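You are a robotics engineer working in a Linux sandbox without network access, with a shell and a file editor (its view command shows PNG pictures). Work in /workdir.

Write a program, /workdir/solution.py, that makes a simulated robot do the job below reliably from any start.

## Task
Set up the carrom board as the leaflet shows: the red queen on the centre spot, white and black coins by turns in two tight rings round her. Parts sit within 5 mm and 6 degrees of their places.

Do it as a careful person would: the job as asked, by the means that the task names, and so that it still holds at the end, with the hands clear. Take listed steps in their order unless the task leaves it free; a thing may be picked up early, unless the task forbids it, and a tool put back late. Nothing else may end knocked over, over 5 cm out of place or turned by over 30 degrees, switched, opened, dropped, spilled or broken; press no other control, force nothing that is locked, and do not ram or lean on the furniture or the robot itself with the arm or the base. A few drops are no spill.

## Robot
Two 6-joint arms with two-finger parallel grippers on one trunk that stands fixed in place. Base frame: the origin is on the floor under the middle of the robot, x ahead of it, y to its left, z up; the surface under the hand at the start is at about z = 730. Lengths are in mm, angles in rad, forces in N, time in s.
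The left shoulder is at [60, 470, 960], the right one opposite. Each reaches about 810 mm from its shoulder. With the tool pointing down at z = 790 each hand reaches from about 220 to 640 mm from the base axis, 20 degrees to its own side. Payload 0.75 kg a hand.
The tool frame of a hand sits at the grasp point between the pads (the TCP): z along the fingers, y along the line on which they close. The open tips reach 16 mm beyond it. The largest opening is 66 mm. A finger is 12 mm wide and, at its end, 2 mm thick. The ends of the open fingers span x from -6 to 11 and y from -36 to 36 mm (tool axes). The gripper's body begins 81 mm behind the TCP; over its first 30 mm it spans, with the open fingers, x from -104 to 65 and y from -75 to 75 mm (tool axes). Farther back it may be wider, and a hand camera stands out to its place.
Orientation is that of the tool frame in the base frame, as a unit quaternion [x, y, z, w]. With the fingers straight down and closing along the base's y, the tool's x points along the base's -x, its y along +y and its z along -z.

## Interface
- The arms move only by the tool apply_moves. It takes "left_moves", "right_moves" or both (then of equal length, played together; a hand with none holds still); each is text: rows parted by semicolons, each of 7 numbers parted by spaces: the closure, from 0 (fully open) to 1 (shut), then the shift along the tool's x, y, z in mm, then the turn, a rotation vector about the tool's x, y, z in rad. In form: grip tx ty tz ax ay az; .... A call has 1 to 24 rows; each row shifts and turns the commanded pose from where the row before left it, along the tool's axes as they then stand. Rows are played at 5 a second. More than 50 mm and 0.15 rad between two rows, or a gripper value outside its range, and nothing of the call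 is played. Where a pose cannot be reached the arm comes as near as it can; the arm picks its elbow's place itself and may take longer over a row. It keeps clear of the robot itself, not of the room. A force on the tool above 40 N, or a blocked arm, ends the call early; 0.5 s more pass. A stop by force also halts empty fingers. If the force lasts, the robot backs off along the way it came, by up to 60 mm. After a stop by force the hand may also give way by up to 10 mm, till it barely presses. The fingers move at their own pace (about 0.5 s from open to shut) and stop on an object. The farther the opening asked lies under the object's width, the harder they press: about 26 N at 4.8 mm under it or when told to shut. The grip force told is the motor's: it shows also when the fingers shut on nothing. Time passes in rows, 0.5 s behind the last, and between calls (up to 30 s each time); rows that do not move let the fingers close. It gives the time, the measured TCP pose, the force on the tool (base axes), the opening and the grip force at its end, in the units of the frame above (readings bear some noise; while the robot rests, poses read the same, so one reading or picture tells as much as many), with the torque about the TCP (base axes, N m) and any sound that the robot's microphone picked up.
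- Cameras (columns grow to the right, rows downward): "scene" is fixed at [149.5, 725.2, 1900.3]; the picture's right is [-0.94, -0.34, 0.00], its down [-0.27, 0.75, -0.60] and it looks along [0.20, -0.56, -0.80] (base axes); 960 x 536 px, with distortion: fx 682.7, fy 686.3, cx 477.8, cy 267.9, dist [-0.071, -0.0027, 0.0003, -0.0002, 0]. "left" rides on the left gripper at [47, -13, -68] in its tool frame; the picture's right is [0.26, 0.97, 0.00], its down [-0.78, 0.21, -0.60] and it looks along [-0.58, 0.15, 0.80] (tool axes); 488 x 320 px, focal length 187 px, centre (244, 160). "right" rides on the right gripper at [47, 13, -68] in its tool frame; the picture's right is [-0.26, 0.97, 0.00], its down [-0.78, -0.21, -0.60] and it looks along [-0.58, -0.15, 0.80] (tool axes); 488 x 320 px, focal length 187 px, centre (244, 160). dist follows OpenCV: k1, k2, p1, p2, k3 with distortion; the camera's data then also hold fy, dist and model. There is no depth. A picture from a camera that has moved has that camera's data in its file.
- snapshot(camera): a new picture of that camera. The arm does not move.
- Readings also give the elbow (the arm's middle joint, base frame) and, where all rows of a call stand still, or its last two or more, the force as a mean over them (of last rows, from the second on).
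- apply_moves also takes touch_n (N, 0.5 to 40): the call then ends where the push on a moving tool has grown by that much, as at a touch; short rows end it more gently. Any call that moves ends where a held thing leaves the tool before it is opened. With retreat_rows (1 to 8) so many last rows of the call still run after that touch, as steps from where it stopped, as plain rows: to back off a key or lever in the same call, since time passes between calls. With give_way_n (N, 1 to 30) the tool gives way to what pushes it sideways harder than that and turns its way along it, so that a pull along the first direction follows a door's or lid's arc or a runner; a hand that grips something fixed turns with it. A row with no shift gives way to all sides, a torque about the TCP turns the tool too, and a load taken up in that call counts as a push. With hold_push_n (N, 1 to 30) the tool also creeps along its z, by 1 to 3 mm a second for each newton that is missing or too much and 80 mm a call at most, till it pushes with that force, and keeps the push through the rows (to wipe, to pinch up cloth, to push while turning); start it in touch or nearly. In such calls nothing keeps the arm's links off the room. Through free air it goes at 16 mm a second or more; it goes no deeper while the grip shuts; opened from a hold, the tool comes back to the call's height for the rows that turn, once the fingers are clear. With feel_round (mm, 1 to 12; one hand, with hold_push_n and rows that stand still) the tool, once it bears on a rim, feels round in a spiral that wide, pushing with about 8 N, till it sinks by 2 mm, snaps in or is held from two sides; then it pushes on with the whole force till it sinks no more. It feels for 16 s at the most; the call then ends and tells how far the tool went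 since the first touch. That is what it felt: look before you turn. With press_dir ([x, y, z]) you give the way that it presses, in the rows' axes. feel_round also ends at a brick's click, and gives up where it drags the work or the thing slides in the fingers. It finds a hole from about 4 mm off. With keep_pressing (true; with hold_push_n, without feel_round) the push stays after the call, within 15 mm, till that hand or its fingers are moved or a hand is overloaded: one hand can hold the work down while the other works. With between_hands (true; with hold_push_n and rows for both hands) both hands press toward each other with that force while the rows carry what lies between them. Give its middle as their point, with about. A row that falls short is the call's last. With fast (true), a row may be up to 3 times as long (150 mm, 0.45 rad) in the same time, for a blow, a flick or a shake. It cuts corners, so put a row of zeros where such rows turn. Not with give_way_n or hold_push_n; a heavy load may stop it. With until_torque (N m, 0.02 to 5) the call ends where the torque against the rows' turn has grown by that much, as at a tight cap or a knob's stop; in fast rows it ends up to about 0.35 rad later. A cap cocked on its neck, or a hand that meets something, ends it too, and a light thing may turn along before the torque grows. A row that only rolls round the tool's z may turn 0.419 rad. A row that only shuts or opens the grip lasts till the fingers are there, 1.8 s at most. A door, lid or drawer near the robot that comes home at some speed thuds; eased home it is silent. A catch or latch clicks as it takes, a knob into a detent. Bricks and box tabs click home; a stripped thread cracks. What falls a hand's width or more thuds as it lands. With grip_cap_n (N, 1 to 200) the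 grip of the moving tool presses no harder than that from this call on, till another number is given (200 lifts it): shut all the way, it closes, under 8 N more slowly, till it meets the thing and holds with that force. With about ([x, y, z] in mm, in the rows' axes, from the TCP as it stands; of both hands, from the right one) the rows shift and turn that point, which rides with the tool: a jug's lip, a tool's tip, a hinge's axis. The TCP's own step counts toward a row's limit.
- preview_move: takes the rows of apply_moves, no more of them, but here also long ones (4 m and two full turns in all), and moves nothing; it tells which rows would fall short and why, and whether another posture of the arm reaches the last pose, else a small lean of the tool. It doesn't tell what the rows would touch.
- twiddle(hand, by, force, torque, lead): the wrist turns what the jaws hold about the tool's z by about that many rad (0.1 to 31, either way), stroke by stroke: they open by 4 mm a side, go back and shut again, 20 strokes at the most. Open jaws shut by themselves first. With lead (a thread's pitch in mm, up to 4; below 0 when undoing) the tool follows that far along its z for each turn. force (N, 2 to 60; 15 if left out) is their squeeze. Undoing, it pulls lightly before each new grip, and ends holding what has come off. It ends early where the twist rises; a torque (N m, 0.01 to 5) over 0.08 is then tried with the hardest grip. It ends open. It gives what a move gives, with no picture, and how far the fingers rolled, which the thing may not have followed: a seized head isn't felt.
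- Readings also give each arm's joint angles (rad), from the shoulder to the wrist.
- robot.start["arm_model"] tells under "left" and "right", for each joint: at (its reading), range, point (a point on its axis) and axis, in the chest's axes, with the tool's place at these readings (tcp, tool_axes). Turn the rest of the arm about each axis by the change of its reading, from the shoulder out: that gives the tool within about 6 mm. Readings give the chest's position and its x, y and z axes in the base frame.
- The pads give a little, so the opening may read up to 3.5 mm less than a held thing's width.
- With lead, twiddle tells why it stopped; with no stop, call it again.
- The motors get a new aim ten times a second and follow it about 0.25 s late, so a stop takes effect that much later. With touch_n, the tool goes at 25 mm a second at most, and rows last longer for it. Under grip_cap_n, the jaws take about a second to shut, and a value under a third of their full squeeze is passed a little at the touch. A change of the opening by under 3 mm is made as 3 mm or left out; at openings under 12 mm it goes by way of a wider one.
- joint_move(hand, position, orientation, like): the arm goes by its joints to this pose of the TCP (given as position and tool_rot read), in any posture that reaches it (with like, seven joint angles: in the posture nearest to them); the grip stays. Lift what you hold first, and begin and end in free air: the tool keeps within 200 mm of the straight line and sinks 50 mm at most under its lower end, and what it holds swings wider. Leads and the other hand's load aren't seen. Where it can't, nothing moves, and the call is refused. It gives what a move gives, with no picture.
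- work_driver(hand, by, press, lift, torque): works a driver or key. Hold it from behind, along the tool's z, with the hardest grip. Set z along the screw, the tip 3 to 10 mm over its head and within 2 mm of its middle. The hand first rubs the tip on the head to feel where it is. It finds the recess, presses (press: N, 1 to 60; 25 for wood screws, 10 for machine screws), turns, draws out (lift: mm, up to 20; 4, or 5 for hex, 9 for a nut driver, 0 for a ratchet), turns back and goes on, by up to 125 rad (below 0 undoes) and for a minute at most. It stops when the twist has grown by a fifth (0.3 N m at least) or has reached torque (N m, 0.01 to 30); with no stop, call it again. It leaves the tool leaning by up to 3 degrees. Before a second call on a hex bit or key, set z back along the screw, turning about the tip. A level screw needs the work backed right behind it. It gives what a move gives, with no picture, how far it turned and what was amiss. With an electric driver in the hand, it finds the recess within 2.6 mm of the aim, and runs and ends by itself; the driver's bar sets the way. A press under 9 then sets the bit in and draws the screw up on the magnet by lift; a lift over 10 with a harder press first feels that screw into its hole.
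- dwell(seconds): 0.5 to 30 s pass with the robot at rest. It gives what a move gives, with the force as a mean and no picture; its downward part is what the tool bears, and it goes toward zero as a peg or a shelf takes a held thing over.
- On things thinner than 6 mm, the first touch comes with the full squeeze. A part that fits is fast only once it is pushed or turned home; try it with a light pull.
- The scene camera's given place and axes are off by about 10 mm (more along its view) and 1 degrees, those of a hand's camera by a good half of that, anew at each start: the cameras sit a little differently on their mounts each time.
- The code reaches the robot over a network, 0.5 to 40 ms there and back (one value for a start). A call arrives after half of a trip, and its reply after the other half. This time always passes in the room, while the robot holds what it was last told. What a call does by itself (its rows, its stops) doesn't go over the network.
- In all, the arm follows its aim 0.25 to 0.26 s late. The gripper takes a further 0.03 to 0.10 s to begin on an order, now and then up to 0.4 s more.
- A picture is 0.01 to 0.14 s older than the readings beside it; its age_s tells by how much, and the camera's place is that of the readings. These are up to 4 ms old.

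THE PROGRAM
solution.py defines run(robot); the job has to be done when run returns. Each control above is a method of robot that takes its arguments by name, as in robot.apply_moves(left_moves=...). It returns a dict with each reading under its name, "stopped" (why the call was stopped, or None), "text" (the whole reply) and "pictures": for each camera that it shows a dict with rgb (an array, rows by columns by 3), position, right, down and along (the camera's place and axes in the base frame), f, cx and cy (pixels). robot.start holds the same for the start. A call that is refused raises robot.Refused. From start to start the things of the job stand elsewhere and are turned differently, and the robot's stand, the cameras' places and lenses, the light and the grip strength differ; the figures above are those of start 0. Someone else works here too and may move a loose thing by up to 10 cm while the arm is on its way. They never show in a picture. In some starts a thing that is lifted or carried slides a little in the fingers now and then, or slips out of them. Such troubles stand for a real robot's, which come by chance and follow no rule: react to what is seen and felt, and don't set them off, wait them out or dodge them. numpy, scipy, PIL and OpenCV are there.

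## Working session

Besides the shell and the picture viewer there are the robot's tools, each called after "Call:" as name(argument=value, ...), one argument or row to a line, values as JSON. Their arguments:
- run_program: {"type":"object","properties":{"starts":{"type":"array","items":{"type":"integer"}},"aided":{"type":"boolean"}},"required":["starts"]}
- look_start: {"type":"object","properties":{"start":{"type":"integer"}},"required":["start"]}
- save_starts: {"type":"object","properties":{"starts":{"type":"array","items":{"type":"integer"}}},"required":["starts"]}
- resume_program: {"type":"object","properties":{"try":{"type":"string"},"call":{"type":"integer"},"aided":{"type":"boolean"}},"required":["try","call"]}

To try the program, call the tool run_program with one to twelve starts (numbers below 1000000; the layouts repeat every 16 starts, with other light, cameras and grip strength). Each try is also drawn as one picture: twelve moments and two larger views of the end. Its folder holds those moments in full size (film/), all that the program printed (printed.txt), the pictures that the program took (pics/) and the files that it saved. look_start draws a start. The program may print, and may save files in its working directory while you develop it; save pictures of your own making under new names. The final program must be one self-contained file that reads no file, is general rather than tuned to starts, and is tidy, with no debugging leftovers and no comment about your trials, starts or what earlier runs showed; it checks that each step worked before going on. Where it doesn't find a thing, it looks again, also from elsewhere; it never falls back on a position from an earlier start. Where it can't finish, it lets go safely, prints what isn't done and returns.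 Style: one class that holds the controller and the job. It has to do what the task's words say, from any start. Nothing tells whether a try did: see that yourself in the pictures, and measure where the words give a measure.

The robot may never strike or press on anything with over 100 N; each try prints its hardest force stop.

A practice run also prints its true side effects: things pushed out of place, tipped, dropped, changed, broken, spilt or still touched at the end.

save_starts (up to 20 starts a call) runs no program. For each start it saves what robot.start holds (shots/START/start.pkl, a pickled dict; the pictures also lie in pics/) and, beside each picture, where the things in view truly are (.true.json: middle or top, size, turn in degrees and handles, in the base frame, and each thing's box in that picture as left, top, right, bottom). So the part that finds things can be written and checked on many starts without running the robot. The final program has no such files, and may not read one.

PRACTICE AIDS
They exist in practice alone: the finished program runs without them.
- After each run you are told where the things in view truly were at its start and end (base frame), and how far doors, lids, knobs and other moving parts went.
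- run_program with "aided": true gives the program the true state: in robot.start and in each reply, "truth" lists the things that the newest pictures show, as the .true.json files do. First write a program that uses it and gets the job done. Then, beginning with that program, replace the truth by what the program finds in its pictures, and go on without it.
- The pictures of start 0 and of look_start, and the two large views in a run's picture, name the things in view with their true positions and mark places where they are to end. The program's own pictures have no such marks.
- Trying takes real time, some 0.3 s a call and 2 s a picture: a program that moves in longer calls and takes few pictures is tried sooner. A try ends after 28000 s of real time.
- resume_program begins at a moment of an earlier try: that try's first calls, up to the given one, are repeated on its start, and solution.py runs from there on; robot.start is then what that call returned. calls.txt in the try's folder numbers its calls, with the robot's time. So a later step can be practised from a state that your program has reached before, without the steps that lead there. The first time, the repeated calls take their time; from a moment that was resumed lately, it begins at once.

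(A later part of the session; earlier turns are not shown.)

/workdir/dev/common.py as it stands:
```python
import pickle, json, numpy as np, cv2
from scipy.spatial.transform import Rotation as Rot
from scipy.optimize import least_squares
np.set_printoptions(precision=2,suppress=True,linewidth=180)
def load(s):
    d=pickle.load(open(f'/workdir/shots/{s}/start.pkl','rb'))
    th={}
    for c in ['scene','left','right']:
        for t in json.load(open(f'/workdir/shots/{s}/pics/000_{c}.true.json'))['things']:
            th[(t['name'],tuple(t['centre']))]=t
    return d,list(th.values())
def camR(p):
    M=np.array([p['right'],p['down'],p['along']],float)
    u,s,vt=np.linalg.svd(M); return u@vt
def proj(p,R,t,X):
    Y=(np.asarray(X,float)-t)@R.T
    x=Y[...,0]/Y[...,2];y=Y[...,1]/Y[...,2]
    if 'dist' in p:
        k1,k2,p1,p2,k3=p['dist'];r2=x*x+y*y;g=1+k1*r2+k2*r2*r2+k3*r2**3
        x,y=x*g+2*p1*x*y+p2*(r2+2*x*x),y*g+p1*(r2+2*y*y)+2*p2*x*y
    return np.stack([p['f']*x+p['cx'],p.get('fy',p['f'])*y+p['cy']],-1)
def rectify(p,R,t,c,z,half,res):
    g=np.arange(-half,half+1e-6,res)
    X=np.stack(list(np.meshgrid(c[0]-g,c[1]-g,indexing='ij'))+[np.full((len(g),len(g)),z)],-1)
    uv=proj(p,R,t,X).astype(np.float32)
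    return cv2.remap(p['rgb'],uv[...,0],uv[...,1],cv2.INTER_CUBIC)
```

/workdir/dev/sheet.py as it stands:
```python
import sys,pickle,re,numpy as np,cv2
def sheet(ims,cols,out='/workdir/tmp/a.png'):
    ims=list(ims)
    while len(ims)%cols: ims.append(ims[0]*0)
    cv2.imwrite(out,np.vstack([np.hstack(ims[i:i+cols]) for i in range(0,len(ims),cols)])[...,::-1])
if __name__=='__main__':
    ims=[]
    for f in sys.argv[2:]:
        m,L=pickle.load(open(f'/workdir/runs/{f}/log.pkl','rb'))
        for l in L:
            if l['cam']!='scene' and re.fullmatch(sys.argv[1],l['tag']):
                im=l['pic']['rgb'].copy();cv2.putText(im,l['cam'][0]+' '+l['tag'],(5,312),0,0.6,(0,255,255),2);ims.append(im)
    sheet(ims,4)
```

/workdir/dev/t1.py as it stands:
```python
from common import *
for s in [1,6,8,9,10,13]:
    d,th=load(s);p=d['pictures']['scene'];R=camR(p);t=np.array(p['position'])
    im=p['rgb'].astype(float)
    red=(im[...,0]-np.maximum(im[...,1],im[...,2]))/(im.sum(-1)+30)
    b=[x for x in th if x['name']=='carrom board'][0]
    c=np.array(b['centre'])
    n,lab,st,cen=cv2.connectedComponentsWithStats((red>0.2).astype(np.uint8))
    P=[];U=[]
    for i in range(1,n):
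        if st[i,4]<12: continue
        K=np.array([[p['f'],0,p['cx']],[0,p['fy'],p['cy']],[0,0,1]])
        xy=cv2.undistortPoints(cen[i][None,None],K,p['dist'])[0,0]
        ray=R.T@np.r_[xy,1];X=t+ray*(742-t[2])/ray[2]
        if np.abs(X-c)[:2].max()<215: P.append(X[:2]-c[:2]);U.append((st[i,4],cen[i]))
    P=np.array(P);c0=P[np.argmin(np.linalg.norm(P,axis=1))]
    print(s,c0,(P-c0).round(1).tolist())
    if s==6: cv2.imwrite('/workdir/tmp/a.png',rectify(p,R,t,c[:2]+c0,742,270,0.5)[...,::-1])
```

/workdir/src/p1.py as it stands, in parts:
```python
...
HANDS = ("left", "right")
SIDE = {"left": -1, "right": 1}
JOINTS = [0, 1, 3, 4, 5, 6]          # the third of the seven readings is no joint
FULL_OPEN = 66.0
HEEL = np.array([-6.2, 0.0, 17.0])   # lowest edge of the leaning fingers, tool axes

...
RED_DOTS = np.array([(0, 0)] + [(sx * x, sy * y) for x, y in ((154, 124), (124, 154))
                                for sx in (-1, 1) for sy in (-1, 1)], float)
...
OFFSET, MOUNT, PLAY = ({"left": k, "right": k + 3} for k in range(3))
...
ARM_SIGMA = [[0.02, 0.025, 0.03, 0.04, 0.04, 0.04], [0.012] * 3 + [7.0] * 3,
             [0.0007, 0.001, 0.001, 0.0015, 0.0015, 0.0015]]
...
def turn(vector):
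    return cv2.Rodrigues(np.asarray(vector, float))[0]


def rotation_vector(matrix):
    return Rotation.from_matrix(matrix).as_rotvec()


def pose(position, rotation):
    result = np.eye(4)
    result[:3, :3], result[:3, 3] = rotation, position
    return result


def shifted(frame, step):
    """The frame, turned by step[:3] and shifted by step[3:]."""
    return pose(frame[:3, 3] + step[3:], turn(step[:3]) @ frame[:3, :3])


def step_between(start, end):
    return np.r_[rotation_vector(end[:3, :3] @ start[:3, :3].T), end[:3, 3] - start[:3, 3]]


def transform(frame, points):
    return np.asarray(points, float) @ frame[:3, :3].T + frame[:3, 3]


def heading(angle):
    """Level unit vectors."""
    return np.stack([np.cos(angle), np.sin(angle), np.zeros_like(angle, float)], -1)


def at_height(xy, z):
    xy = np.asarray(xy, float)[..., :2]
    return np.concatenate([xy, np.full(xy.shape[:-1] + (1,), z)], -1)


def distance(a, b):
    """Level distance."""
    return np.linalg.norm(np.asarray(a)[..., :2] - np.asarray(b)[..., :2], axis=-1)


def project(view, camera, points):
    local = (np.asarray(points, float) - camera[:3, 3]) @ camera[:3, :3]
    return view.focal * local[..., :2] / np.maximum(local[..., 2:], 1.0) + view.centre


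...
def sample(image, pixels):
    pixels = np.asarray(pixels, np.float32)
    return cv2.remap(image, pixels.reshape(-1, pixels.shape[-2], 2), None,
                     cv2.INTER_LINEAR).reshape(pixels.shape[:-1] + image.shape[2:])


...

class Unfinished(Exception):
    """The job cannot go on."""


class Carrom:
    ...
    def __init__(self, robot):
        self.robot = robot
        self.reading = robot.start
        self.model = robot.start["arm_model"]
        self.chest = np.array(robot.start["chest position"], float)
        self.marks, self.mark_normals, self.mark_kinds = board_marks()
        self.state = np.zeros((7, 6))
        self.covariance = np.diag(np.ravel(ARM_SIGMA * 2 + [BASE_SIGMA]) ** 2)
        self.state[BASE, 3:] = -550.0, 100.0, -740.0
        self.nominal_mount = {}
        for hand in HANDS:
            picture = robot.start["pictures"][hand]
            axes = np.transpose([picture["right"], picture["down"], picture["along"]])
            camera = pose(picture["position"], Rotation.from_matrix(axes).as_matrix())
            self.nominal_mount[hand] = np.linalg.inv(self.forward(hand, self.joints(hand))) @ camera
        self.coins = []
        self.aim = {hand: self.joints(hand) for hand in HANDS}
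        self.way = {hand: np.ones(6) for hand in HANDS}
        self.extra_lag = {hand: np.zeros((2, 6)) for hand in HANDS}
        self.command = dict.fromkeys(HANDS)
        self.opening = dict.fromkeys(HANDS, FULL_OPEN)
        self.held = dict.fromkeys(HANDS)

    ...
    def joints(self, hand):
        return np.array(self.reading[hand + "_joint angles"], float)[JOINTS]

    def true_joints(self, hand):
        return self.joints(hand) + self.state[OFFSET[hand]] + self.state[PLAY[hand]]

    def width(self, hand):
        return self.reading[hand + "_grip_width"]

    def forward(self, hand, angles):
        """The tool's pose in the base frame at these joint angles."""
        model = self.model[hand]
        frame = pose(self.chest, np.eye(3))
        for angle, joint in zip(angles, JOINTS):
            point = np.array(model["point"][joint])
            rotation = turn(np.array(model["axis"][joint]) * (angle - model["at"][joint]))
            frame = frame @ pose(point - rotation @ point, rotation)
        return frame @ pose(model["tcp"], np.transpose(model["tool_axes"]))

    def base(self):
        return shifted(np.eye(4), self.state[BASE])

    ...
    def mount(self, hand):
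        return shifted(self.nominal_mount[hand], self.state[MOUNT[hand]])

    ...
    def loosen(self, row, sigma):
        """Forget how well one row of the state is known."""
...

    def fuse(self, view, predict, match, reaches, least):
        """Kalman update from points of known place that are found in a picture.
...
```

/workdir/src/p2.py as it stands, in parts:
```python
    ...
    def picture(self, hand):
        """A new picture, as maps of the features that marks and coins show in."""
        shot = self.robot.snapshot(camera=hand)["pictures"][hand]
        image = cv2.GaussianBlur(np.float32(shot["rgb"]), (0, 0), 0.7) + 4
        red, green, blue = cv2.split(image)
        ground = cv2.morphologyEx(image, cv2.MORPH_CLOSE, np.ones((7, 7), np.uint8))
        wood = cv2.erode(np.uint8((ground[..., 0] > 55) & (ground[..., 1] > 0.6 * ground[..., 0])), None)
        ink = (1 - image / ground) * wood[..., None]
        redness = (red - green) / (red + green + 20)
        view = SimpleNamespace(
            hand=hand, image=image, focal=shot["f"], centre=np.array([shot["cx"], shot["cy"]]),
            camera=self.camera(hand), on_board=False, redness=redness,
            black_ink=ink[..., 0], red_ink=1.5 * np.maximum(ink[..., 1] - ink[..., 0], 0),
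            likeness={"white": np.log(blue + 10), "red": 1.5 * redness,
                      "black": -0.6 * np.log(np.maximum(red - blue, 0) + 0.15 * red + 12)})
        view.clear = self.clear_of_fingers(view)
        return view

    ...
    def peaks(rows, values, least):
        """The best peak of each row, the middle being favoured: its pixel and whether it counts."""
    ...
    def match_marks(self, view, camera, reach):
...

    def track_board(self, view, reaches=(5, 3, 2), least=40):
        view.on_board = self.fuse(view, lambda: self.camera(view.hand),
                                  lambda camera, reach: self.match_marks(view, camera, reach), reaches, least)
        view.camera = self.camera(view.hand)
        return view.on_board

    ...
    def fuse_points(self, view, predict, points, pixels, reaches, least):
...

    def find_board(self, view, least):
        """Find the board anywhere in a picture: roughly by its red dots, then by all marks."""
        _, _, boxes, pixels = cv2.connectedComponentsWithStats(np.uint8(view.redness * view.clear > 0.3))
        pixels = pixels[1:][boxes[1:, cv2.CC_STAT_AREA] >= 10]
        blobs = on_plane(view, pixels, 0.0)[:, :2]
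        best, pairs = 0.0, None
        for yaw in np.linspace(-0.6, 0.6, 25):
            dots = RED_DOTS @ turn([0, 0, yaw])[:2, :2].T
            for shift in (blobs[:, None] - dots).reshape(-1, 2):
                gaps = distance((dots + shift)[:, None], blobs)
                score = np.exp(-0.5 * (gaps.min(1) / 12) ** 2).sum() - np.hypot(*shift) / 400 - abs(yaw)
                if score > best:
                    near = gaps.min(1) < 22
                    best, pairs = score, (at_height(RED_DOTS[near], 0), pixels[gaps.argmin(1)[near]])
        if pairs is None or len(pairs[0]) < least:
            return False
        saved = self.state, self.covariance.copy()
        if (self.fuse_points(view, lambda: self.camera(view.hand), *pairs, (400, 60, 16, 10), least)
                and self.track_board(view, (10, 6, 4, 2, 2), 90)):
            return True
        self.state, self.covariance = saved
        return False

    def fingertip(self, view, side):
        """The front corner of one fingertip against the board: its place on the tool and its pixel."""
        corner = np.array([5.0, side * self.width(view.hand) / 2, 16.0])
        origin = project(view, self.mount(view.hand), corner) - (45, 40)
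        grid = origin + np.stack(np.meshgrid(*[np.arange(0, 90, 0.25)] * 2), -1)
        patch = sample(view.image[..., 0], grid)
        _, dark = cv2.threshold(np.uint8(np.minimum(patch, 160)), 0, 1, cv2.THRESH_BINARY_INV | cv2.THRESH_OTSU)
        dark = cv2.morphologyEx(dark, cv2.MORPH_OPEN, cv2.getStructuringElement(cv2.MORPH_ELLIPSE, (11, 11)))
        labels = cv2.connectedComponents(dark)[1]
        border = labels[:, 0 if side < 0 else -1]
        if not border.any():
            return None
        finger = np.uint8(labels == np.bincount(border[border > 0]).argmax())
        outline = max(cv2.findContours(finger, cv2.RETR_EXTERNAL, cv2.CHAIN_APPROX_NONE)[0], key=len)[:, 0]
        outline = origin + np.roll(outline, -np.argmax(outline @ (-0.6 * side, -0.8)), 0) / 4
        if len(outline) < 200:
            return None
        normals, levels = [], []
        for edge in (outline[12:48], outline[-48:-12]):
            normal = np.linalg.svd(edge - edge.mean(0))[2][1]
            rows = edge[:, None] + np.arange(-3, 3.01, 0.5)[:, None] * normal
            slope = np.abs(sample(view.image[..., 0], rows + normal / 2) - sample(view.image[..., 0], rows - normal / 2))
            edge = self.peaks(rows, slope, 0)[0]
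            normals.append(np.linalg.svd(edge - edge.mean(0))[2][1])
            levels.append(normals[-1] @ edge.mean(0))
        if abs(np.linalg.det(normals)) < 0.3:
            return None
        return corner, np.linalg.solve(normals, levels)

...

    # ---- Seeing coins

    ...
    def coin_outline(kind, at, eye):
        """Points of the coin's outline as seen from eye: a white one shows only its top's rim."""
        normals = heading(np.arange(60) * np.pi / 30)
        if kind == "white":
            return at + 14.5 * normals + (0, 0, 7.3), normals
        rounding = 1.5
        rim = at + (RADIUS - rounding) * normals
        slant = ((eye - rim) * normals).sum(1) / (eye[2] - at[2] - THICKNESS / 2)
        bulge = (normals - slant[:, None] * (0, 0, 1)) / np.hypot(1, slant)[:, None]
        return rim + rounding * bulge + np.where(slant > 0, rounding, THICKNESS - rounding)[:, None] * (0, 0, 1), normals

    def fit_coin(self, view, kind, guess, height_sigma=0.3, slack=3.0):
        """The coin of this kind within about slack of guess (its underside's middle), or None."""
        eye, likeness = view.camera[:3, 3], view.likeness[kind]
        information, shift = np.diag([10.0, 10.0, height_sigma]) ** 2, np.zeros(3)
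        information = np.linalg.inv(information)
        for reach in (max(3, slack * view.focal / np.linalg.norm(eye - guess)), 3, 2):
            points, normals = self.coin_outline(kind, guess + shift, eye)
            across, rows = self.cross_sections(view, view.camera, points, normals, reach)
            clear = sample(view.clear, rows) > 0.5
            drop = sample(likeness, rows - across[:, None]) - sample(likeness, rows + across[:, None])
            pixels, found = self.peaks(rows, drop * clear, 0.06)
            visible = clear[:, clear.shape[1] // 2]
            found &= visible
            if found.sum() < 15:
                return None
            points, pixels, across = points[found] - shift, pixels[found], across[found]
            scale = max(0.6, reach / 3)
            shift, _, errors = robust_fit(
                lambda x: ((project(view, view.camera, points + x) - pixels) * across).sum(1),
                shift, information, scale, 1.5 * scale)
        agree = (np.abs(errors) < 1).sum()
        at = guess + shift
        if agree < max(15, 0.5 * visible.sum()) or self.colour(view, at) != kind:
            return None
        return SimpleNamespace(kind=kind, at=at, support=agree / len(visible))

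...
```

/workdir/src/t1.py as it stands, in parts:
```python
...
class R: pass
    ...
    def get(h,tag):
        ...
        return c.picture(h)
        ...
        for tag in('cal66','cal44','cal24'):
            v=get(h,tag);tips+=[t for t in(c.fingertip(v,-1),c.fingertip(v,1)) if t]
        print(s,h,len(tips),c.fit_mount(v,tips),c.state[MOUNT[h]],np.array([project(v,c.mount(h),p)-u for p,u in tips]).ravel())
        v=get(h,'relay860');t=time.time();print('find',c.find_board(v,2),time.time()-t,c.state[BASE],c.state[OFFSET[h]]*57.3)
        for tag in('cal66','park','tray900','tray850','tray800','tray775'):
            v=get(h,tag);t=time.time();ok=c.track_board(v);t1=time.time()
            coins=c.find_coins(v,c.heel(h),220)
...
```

View /workdir/tmp/a.png

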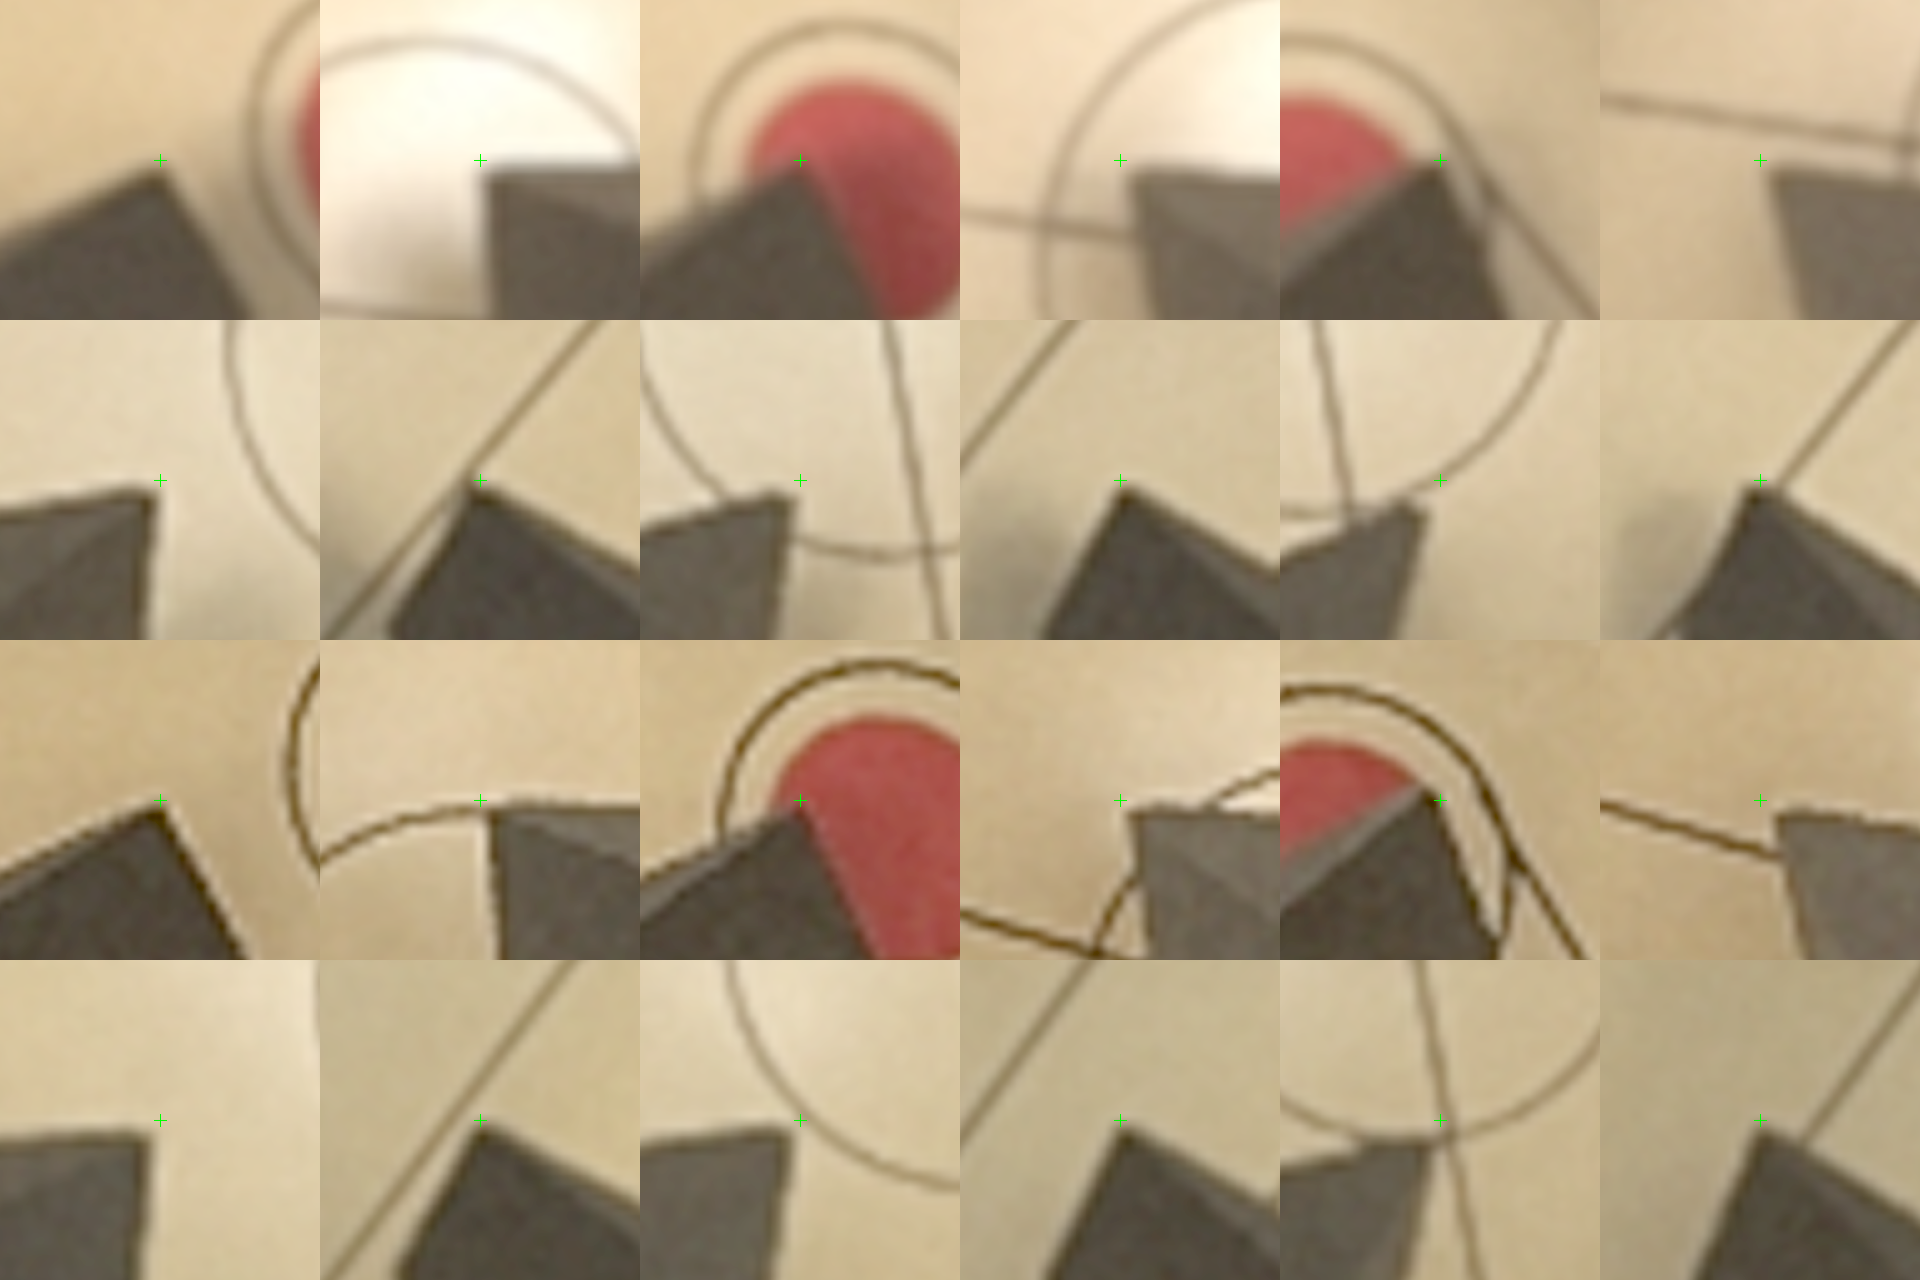

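```bash
cd /workdir/src && python3 - <<'EOF'
s=open('p2.py').read()
s=s.replace('''        redness = (red - green) / (red + green + 20)
''','''        redness = (red - green) / (red + green + 20)
        warmth = (red - blue) / max(np.percentile(red - blue, 85), 30)
''')
s=s.replace('''            likeness={"white": np.log(blue + 10), "red": 1.5 * redness,
                      "black": -0.6 * np.log(np.maximum(red - blue, 0) + 0.15 * red + 12)})''','''            likeness={"white": np.log(blue + 10), "red": 1.5 * redness, "black": -warmth})''')
a=s.index('    def track_board');b=s.index('    def find_board')
s=s[:a]+'''    def track_board(self, view, reaches, least):
        view.on_board = self.fuse(view, lambda: self.camera(view.hand),
                                  lambda camera, reach: self.match_marks(view, camera, reach), reaches, least)
        view.camera = self.camera(view.hand)
        return view.on_board

    def look(self, hand):
        """A new picture, with the hand's pose corrected by the marks that it shows."""
        view = self.picture(hand)
        if not self.track_board(view, (5, 3, 2), 40):
            self.track_board(view, (14, 9, 6, 4, 2, 2), 60)
        return view

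'''+s[b:]
s=s.replace('''        best, pairs = 0.0, None
''','''        best, points, found = 0.0, [], []
''')
s=s.replace('''                    best, pairs = score, (at_height(RED_DOTS[near], 0), pixels[gaps.argmin(1)[near]])
        if pairs is None or len(pairs[0]) < least:
            return False
        saved = self.state, self.covariance.copy()
        if (self.fuse_points(view, lambda: self.camera(view.hand), *pairs, (400, 60, 16, 10), least)
''','''                    best, points, found = score, at_height(RED_DOTS[near], 0), pixels[gaps.argmin(1)[near]]
        if len(points) < least:
            return False
        pairs = np.repeat(points, 2, 0), np.repeat(found, 2, 0), np.tile(np.eye(2), (len(points), 1))
        saved = self.state.copy(), self.covariance.copy()
        if (self.fuse(view, lambda: self.camera(view.hand), lambda *_: pairs, (400, 60, 16, 10), 2 * least)
''')
a=s.index('    def fingertip');b=s.index('    # ---- Seeing coins')
s=s[:a]+'''    def fingertip_edges(self, view, side):
        """The two edges that a fingertip shows against the board, for fuse."""
        corners = np.array([(5.0, side * (self.width(view.hand) / 2 + thick), 16.0) for thick in (2, 0)])
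        origin = project(view, self.mount(view.hand), corners[1]) - (45, 40)
        red = view.image[..., 0]
        patch = sample(red, origin + np.stack(np.meshgrid(*[np.arange(0, 90, 0.25)] * 2), -1))
        dark = cv2.threshold(np.uint8(np.minimum(patch, 160)), 0, 1, cv2.THRESH_BINARY_INV | cv2.THRESH_OTSU)[1]
        dark = cv2.morphologyEx(dark, cv2.MORPH_OPEN, cv2.getStructuringElement(cv2.MORPH_ELLIPSE, (11, 11)))
        labels = cv2.connectedComponents(dark)[1]
        border = labels[:, 0 if side < 0 else -1]
        if not border.any():
            return []
        finger = np.uint8(labels == np.bincount(border[border > 0]).argmax())
        outline = max(cv2.findContours(finger, cv2.RETR_EXTERNAL, cv2.CHAIN_APPROX_NONE)[0], key=len)[:, 0]
        outline = origin + np.roll(outline, -np.argmax(outline @ (-0.6 * side, -0.8)), 0) / 4
        if len(outline) < 200:
            return []
        front, end = sorted((outline[16:60], outline[-60:-16]), key=lambda edge: -side * edge[:, 0].mean())
        edges = []
        for corner, edge in zip(corners, (front, end[np.linalg.norm(end - outline[0], axis=1) < 12])):
            if len(edge) < 10:
                continue
            normal = np.linalg.svd(edge - edge.mean(0))[2][1]
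            rows = edge[:, None] + np.arange(-3, 3.01, 0.5)[:, None] * normal
            edge = self.peaks(rows, np.abs(sample(red, rows + normal / 2) - sample(red, rows - normal / 2)), 0)[0]
            edges.append((corner, edge.mean(0), np.linalg.svd(edge - edge.mean(0))[2][1]))
        return edges

    def fit_mount(self, view, edges):
        """Find how the camera sits on the hand from the fingertips' edges."""
        found = [np.array(part) for part in zip(*edges)]
        return len(edges) >= 10 and self.fuse(view, lambda: self.mount(view.hand), lambda *_: found,
                                              (200, 20, 8, 4, 2.4), 9)

'''+s[b:]
s=s.replace('''        information, shift = np.diag([10.0, 10.0, height_sigma]) ** 2, np.zeros(3)
        information = np.linalg.inv(information)
''','''        information, shift = np.diag(np.array([10.0, 10.0, height_sigma]) ** -2), np.zeros(3)
''')
s=s.replace("return at + 14.5 * normals","return at + 14.3 * normals")
open('p2.py','w').write(s)
s=open('t1.py').read()
s=s.replace("tips+=[t for t in(c.fingertip(v,-1),c.fingertip(v,1)) if t]","tips+=c.fingertip_edges(v,-1)+c.fingertip_edges(v,1)")
s=s.replace("c.state[MOUNT[h]],np.array([project(v,c.mount(h),p)-u for p,u in tips]).ravel())","c.state[MOUNT[h]]*[57,57,57,1,1,1],np.array([(project(v,c.mount(h),p)-u)@n for p,u,n in tips]).ravel())")
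s=s.replace("v=get(h,tag);t=time.time();ok=c.track_board(v)","v=get(h,tag);t=time.time();v=c.look(h);ok=v.on_board")
s=s[:s.index('Z=[]')]
open('t1.py','w').write(s)
EOF
python3 t1.py | cut -c1-250
cat > p3.py <<'EOF'
    # ---- Moving

    @staticmethod
    def orientation(bearing, tilt):
        """Fingers leaning towards bearing, the camera on their far side."""
        return turn([0, 0, bearing]) @ turn([0, np.pi - tilt, 0]) @ turn([0, 0, np.pi])

    def stance(self, hand, angles=None):
        """The hand's pose as x, y, z of its heel, bearing and tilt."""
        tool = self.tool(hand, angles)
        return np.r_[transform(tool, HEEL), np.arctan2(tool[0, 1], -tool[1, 1]), np.arccos(-tool[2, 2])]

    def tool_at(self, stance):
        rotation = self.orientation(*stance[3:])
        return pose(stance[:3] - rotation @ HEEL, rotation)

    def shoulder(self, hand):
        return transform(self.base(), self.chest + self.model[hand]["point"][1])

    def azimuth(self, hand, point):
        way = point[:2] - self.shoulder(hand)[:2]
        return np.arctan2(way[1], way[0])

    def stretch(self, hand, stance):
        """How far the wrist would be from the shoulder."""
        return np.linalg.norm(transform(self.tool_at(stance), (0, 0, -WRIST_TO_TCP)) - self.shoulder(hand))

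    def least_tilt(self, hand, point, bearing):
        """The least tilt at which the hand reaches a coin at this point, or None."""
        for tilt in np.arange(LEAST_TILT, MOST_TILT + 1e-3, 0.01):
            heel = point - self.grip_offset(tilt) * heading(bearing)
            if self.stretch(hand, np.r_[heel, bearing, tilt]) < REACH:
                return tilt
        return None

    def easy_stance(self, hand, point, tilt=0.0):
        """A stance at this point with the wrist well within its range."""
        bearing = self.azimuth(hand, point) + SIDE[hand] * EASY_SWING
        return np.r_[point, bearing, max(tilt, self.least_tilt(hand, point, bearing) or MOST_TILT)]

    @staticmethod
    def descend_error(error, angles, free):
        """Damped Newton steps on the free joints."""
        angles = np.array(angles, float)
        for _ in range(40):
            now = error(angles)
            if np.abs(now).max() < 0.02:
                break
            jacobian = np.stack([error(angles + d) - now for d in 1e-5 * np.eye(6)[free]], 1) / 1e-5
            step = np.linalg.solve(jacobian.T @ jacobian + 4 * np.eye(len(free)), jacobian.T @ now)
            angles[free] -= step * min(1, 0.3 / np.abs(step).max())
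        return angles

    def solve(self, hand, stance, seed=(0.3, 0.3, 1.5, 0.2, 1.0, 2.6)):
        """The true joint angles for a stance, drawn in if it is out of reach."""
        goal = self.tool_at(stance)
        outward = transform(goal, (0, 0, -WRIST_TO_TCP)) - self.shoulder(hand)
        goal[:3, 3] -= outward * max(0, 1 - (REACH + 3) / np.linalg.norm(outward))
        return self.descend_error(
            lambda angles: step_between(goal, self.tool(hand, angles)) * (200, 200, 200, 1, 1, 1),
            seed, list(range(6)))

    def swing(self, hand, angles, point, free=(WAIST, SHOULDER, WRIST)):
        """The angles that bring the heel to a point nearby with the joints that run smoothest."""
        return self.descend_error(lambda q: (self.heel(hand, q) - point)[:len(free)], angles, list(free))

    def lag(self, hand, angles, way):
        """How far each joint's aim must lie from where friction and load will let it stop."""
        lever = distance(self.heel(hand, angles), self.shoulder(hand)) / 500
        rising = np.array([2.5, -5, -2, 3.5, 3.5, 3.5]) / 1000
        falling = np.array([-2.5, -12 - 31 * lever, -13, -3.5, -3.5, -3.5]) / 1000
        return np.where(way > 0, rising + self.extra_lag[hand][0], falling + self.extra_lag[hand][1])

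    def rows_to(self, hand, goal):
        """Rows that take the commanded pose to goal."""
        step = step_between(self.command[hand], goal)
        count = int(max(np.linalg.norm(step[:3]) / 0.14, np.linalg.norm(step[3:]) / 48)) + 1
        rows = []
        for _ in range(count):
            axes = self.command[hand][:3, :3]
            rows.append(np.r_[step[3:] @ axes, step[:3] @ axes] / count)
            self.command[hand] = shifted(self.command[hand], step / count)
        return rows

    def take_reading(self, hand, reading):
        moved = np.abs(np.array(reading[hand + "_joint angles"])[JOINTS] - self.joints(hand)).max()
        self.reading = reading
        self.state[OFFSET[hand]] += self.state[PLAY[hand]] * 0
        self.state[PLAY[hand]] = 0
        self.loosen(PLAY[hand], ARM_SIGMA[2])
        rows = np.arange(6) + 6 * OFFSET[hand]
        self.covariance[rows, rows] += (0.0015 * moved) ** 2

    def play(self, hand, rows):
        closure = 1 - self.opening[hand] / FULL_OPEN
        lines = [" ".join(f"{value:.6f}" for value in (closure, *row)) for row in rows]
        for first in range(0, len(lines), 24):
            self.take_reading(hand, self.robot.apply_moves(**{hand + "_moves": ";".join(lines[first:first + 24])}))
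            if self.reading["stopped"]:
                self.command[hand] = None
                raise Interrupted(f"the {hand} arm stopped: {self.reading['stopped']}")

    def drive(self, hand, path, learn=True):
        """Run through these true joint angles, each joint aimed past its friction."""
        here = self.true_joints(hand)
        offset = here - self.joints(hand)
        rows, travel = [], np.zeros(6)
        for angles in path:
            move = angles - here
            way = np.where(np.abs(move) > 2e-4, np.sign(move), self.way[hand])
            usual = self.lag(hand, angles, way)
            present = self.aim[hand] - (here - offset) - usual
            present = np.where(np.abs(move) > 2e-4, way * np.maximum(way * present, -0.002), present)
            same = way == self.way[hand]
            self.aim[hand] = angles - offset + usual + same * np.exp(-np.abs(move) / 0.015) * present
            rows += self.rows_to(hand, self.forward(hand, self.aim[hand]))
            self.way[hand], here, travel = way, angles, move + same * travel
        self.play(hand, rows + [np.zeros(6)])
        if learn:
            surprise = np.clip(self.aim[hand] - self.joints(hand) - usual, -0.008, 0.008)
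            self.extra_lag[hand] += 0.15 * surprise * [travel > 0.015, travel < -0.015]

    @staticmethod
    def divided(start, end, step):
        count = int(np.max(np.abs(end - start) / step)) + 1
        return list(np.linspace(start, end, count + 1)[1:])

    def route(self, hand, stances):
        """Joint angles along straight lines through these stances."""
        path, here = [self.true_joints(hand)], self.stance(hand)
        for stance in stances:
            for between in self.divided(here, stance, np.array([28, 28, 15, 0.1, 0.08])):
                path += self.divided(path[-1], self.solve(hand, between, path[-1]), 0.11)
            here = stance
        return path[1:]

    def over(self, hand, stance, round_pattern=False):
        """Stances that lead to this one at a height clear of the frame."""
        here = self.stance(hand)
        start, end = here.copy(), stance.copy()
        start[2], end[2] = max(here[2], TRAVEL_HEIGHT), max(stance[2], TRAVEL_HEIGHT)
        way = [start, end]
        if round_pattern:
            way = np.linspace(start, end, int(distance(start, end) / 50) + 2)
            angles = np.linspace(*(np.arctan2(p[1], p[0]) % (2 * np.pi) for p in (start, end)), len(way))
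            radii = np.linspace(*(np.hypot(p[0], p[1]) for p in (start, end)), len(way))
            way[:, :2] = radii[:, None] * heading(angles)[:, :2]
        return [*way[int(here[2] > TRAVEL_HEIGHT - 12):], *[stance] * int(stance[2] < TRAVEL_HEIGHT)]

    def travel(self, hand, stance):
        self.drive(hand, self.route(hand, self.over(hand, stance)))

    def approach(self, hand, stance, short, height, lane=0.0):
        """Go to a pose short of a stance and above it, from which nudges lead to it."""
        back = -heading(stance[3])
        goal = self.swing(hand, self.solve(hand, stance), stance[:3] + short * back + (0, 0, height))
        before = self.swing(hand, goal, stance[:3] + (short + 8) * back + (0, 0, max(height + 12, 40)))
        last = self.stance(hand, before)
        if lane:
            entry = last + np.r_[lane * back, 0, 0]
            entry[2] = max(entry[2], TRAVEL_HEIGHT)
            stances = self.over(hand, entry, round_pattern=True) + [last]
        else:
            stances = self.over(hand, last)
        path = self.route(hand, stances)
        self.drive(hand, path + self.divided(path[-1], goal, 0.03))

    def nudge(self, hand, point, learn=True):
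        """A short, exact move of the heel; the shoulder is spared a slight rise, as it sticks."""
        here = self.true_joints(hand)
        goal = self.swing(hand, here, point)
        if -0.005 < goal[SHOULDER] - here[SHOULDER] < 0:
            goal = self.swing(hand, here, point, (WAIST, WRIST))
        self.drive(hand, self.divided(here, goal, 0.025), learn)

    def withdraw(self, hand, short, height):
        """Draw the hand up and back, after taking up the shoulder's slack."""
        here, stance = self.true_joints(hand), self.stance(hand)
        path = [here - 0.002 * np.eye(6)[SHOULDER]] * 2
        for fraction in (0.15, 0.3, 0.6, 1):
            point = stance[:3] + fraction * (-short * heading(stance[3]) + (0, 0, height))
            path.append(self.swing(hand, path[-1], point))
        self.drive(hand, path)

    def set_opening(self, hand, opening):
        self.opening[hand] = opening
        self.play(hand, [np.zeros(6)] * 2)

    def jump(self, hand, stance):
        """Go to a stance by the joints, which also sets the commanded pose anew."""
        angles = self.solve(hand, stance) - self.state[OFFSET[hand]]
        goal = self.forward(hand, angles)
        self.take_reading(hand, self.robot.joint_move(
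            hand=hand, position=goal[:3, 3].tolist(), like=np.insert(angles, 2, 0).tolist(),
            orientation=Rotation.from_matrix(goal[:3, :3]).as_quat().tolist()))
        if self.reading["stopped"]:
            raise Interrupted(f"the {hand} arm stopped: {self.reading['stopped']}")
        self.command[hand], self.aim[hand], self.way[hand] = goal, angles, np.zeros(6)

    def recover(self, hand):
        """After a stop: rise, and set the commanded pose anew."""
        self.command[hand] = self.forward(hand, self.joints(hand))
        rows = []
        for _ in range(4):
            rows += self.rows_to(hand, shifted(self.command[hand], np.array([0, 0, 0, 0, 0, 20.0])))
        self.play(hand, rows)
        self.jump(hand, self.stance(hand) + (0, 0, 20, 0, 0))

EOF
sed -i '/self.state\[OFFSET\[hand\]\] += self.state\[PLAY/d' p3.py
python3 - <<'EOF'
s=open('/workdir/src/p1.py').read()
s=s.replace('''FULL_OPEN = 66.0
''','''WAIST, SHOULDER, WRIST = 0, 1, 4
FULL_OPEN = 66.0
WRIST_TO_TCP = 199.7
REACH = 588.0                        # shoulder to wrist, with the elbow still bent
LEAST_TILT, MOST_TILT = 0.33, 0.69   # of the fingers from the vertical
EASY_SWING = 0.35                    # of the fingers' bearing from the arm's
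TRAVEL_HEIGHT = 45.0
''')
s=s.replace('''class Unfinished(Exception):''','''class Interrupted(Exception):
    """A step was cut short and has to be begun anew."""


class Unfinished(Exception):''')
s=s.replace('''        return frame @ pose(model["tcp"], np.transpose(model["tool_axes"]))''','''        return frame @ self.flange[hand]''')
s=s.replace('''        self.nominal_mount = {}
        for hand in HANDS:
            picture = robot.start["pictures"][hand]
            axes = np.transpose([picture["right"], picture["down"], picture["along"]])
            camera = pose(picture["position"], Rotation.from_matrix(axes).as_matrix())
''','''        self.flange, self.nominal_mount = {}, {}
        for hand in HANDS:
            picture = robot.start["pictures"][hand]
            self.flange[hand] = pose_from_axes(self.model[hand]["tcp"], self.model[hand]["tool_axes"])
            camera = pose_from_axes(picture["position"], [picture[axis] for axis in ("right", "down", "along")])
''')
s=s.replace('''def shifted(frame''','''def pose_from_axes(position, axes):
    return pose(position, Rotation.from_matrix(np.transpose(axes)).as_matrix())


def shifted(frame''')
s=s.replace('''    return Rotation.from_matrix(matrix).as_rotvec()''','''    skew = np.array([matrix[2, 1] - matrix[1, 2], matrix[0, 2] - matrix[2, 0], matrix[1, 0] - matrix[0, 1]]) / 2
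    sine = np.linalg.norm(skew) + 1e-12
    return skew / sine * np.arctan2(sine, (np.trace(matrix) - 1) / 2)''')
open('/workdir/src/p1.py','w').write(s)
EOF
```

```text
6 right 12 True [ -0.08  -0.17   0.09 -10.57   4.29  -3.51] [ 0.03  0.05  0.61  0.17  0.    0.12 -0.56 -0.43 -0.55  0.58  0.08  0.21]
find True 0.04880094528198242 [   0.      0.     -0.06 -581.87  108.99 -739.93] [-0.1   0.24  0.4   1.42  0.94  0.61]
cal66 True 0.02 0.18 1 w-94,95,0.0(0.5)
park False 0.02 0.28 6 w-263,-193,-3.9(0.4) b-219,-370,-5.5(0.5) b-218,-202,18.3(0.9) b-175,-358,-6.3(0.5) b-163,-415,-5.3(0.5) b-124,-351,-7.1(0.6)
tray900 True 0.02 0.26 8 b-213,-431,-6.2(0.5) b-172,-365,-6.3(0.5) b-160,-422,-6.4(0.5) b-122,-357,-7.2(0.6) b-112,-415,-9.5(0.7) b-74,-348,-8.0(0.6) b-65,-405,-11.3(0.8) b-15,-399,-5.2(0.5)
tray850 False 0.02 0.23 4 b-123,-356,-6.2(0.5) b-112,-415,-9.4(0.6) b-75,-352,-4.2(0.7) b-66,-406,-9.9(0.7)
tray800 False 0.02 0.19 6 b-227,-372,-14.9(1.0) b-172,-363,-6.2(0.5) b-159,-422,-4.5(0.5) b-114,-414,-14.4(0.9) b-76,-353,-4.0(0.6) b-68,-407,-4.2(0.7)
tray775 False 0.02 0.17 5 b-222,-432,-14.3(1.0) b-220,-376,-7.2(0.6) b-112,-416,-7.8(0.6) b-75,-353,-4.8(0.6) b-68,-408,-4.4(0.7)
6 left 12 True [ 0.11 -0.02  0.11 -2.53 -7.24  2.07] [ 0.14  0.08 -0.14 -0.14  0.17 -0.09 -0.    0.6  -0.04 -0.01  0.04 -0.21]
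find True 0.04571390151977539 [  -0.     -0.     -0.04 -586.2   104.72 -740.12] [ 1.57  0.71 -0.54 -3.1   1.94  4.96]
cal66 True 0.02 0.18 0 
park False 0.02 0.42 5 w-159,331,-7.0(1.0) w-159,392,-6.8(1.0) w-109,334,-8.0(1.0) w-107,392,-5.7(1.0) w-59,391,-5.1(0.9)
tray900 False 0.03 0.33 10 b-178,199,0.0(0.8) w-165,385,-5.5(1.0) w-117,328,-8.0(1.0) w-114,385,-6.8(1.0) w-66,384,-4.5(0.6) w-64,326,-7.5(1.0) w-17,329,-7.9(1.0) w-15,387,-8.5(1.0) r33,387,-7.6(0.6) w37,326,-7.2(0.7)
tray850 False 0.02 0.27 11 b-178,199,-0.0(0.7) w-171,269,-4.0(0.3) w-167,385,-8.2(1.0) w-117,327,-7.6(0.7) w-114,385,-6.8(1.0) w-65,384,-5.0(0.4) w-64,326,-7.8(1.0) w-17,328,-8.4(1.0) w-14,387,-9.9(1.0) w37,325,-4.9(0.4) r37,388,-13.4(1.0)
tray800 False 0.02 0.19 5 w-169,386,-9.5(1.0) w-116,385,-8.8(0.9) w-65,326,-9.3(1.0) w-17,328,-11.3(1.0) w-15,388,-10.5(1.0)
tray775 False 0.02 0.17 6 w-171,386,-9.8(1.0) w-117,386,-9.7(1.0) w-66,325,-9.6(1.0) w-17,328,-11.5(0.9) w-15,388,-10.9(1.0) r32,385,-6.2(0.3)
1 right 12 True [-0.   -0.14 -0.19 -7.31  4.77 -5.02] [ 0.38 -0.05 -0.37  0.07  0.12  0.09 -0.07 -0.25  1.1   0.28 -0.05 -1.24]
find True 0.052413225173950195 [  -0.     -0.     -0.01 -537.26  112.25 -740.04] [ 0.    0.34  0.43 -1.64  0.57 -0.3 ]
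cal66 True 0.02 0.16 0 
park True 0.04 0.32 8 b-213,-398,-9.5(1.0) b-204,-339,-8.2(0.8) b-157,-339,-10.3(1.0) b-156,-399,-6.1(0.6) b-104,-345,-11.1(1.0) b-59,-405,-10.1(0.9) b-54,-347,-11.9(1.0) b-10,-410,-8.3(0.7)
tray900 True 0.02 0.30 11 w-263,-322,-4.4(0.4) w-224,-462,-3.9(0.3) b-213,-397,-10.6(0.9) b-205,-338,-7.7(0.8) b-159,-398,-11.9(1.0) b-156,-338,-5.6(0.6) b-108,-402,-11.8(1.0) b-105,-343,-11.0(0.8) b-59,-403,-12.8(1.0) b-55,-346,-10.7(0.8) b-9,-409,-
tray850 True 0.02 0.26 9 w-220,-465,-3.9(0.3) b-216,-396,-13.1(1.0) b-203,-338,-5.4(0.6) b-159,-398,-11.6(0.8) b-154,-346,-4.4(0.4) b-108,-402,-13.2(1.0) b-105,-341,-13.8(0.9) b-59,-404,-14.0(1.0) b-54,-345,-14.4(0.9)
tray800 False 0.02 0.19 7 b-216,-396,-11.7(0.9) b-161,-398,-14.1(0.9) w-134,-283,-5.4(0.4) b-109,-402,-14.0(1.0) b-105,-345,-6.7(0.4) b-59,-403,-14.2(0.9) b-53,-343,-15.5(1.0)
tray775 False 0.02 0.17 5 b-216,-396,-11.3(0.8) b-162,-398,-14.6(1.0) b-109,-401,-13.6(0.9) b-105,-347,-4.1(0.4) b-59,-403,-13.7(0.8)
1 left 12 True [ 0.09 -0.08 -0.12 -4.72 -0.91 -1.72] [-1.38  0.85 -0.41 -0.16 -0.84  0.05  0.12 -0.01 -0.96 -0.04 -0.12 -0.1 ]
find True 0.04390907287597656 [  -0.     -0.     -0.   -534.92  100.65 -740.41] [-0.63  0.49 -0.54  1.8   0.78  1.92]
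cal66 True 0.02 0.19 1 w-265,237,-3.9(0.4)
park True 0.02 0.34 7 w-197,430,-2.7(1.0) w-156,367,-3.0(1.0) w-146,423,-2.0(1.0) w-104,359,-2.6(1.0) w-99,416,-2.6(1.0) w-57,354,-4.5(1.0) w-48,413,-1.0(1.0)
tray900 True 0.02 0.32 10 w-206,368,-3.8(0.8) w-198,428,-4.0(1.0) w-156,365,-2.7(1.0) w-146,421,-3.9(1.0) w-104,357,-3.4(1.0) w-99,414,-3.6(0.6) w-57,353,-4.5(1.0) w-48,410,-3.3(1.0) w-6,344,-4.4(0.5) r2,404,-9.1(0.8)
tray850 True 0.02 0.29 9 w-206,368,-4.4(0.4) w-197,428,-4.5(1.0) w-156,365,-5.4(0.8) w-147,421,-5.9(1.0) w-104,357,-4.5(1.0) w-98,414,-3.7(0.5) w-58,353,-4.1(0.9) w-48,410,-4.3(1.0) r2,403,-11.0(0.7)
tray800 False 0.02 0.20 6 w-198,428,-7.8(0.9) w-146,421,-7.6(1.0) w-104,356,-6.0(0.9) w-98,413,-5.5(0.5) w-56,351,-9.2(0.9) w-48,409,-6.0(0.8)
tray775 False 0.02 0.17 6 w-200,429,-9.6(0.9) w-147,422,-9.2(1.0) w-104,357,-6.5(0.6) w-99,414,-6.8(0.5) w-57,352,-7.6(0.6) w-47,410,-9.8(0.8)
```

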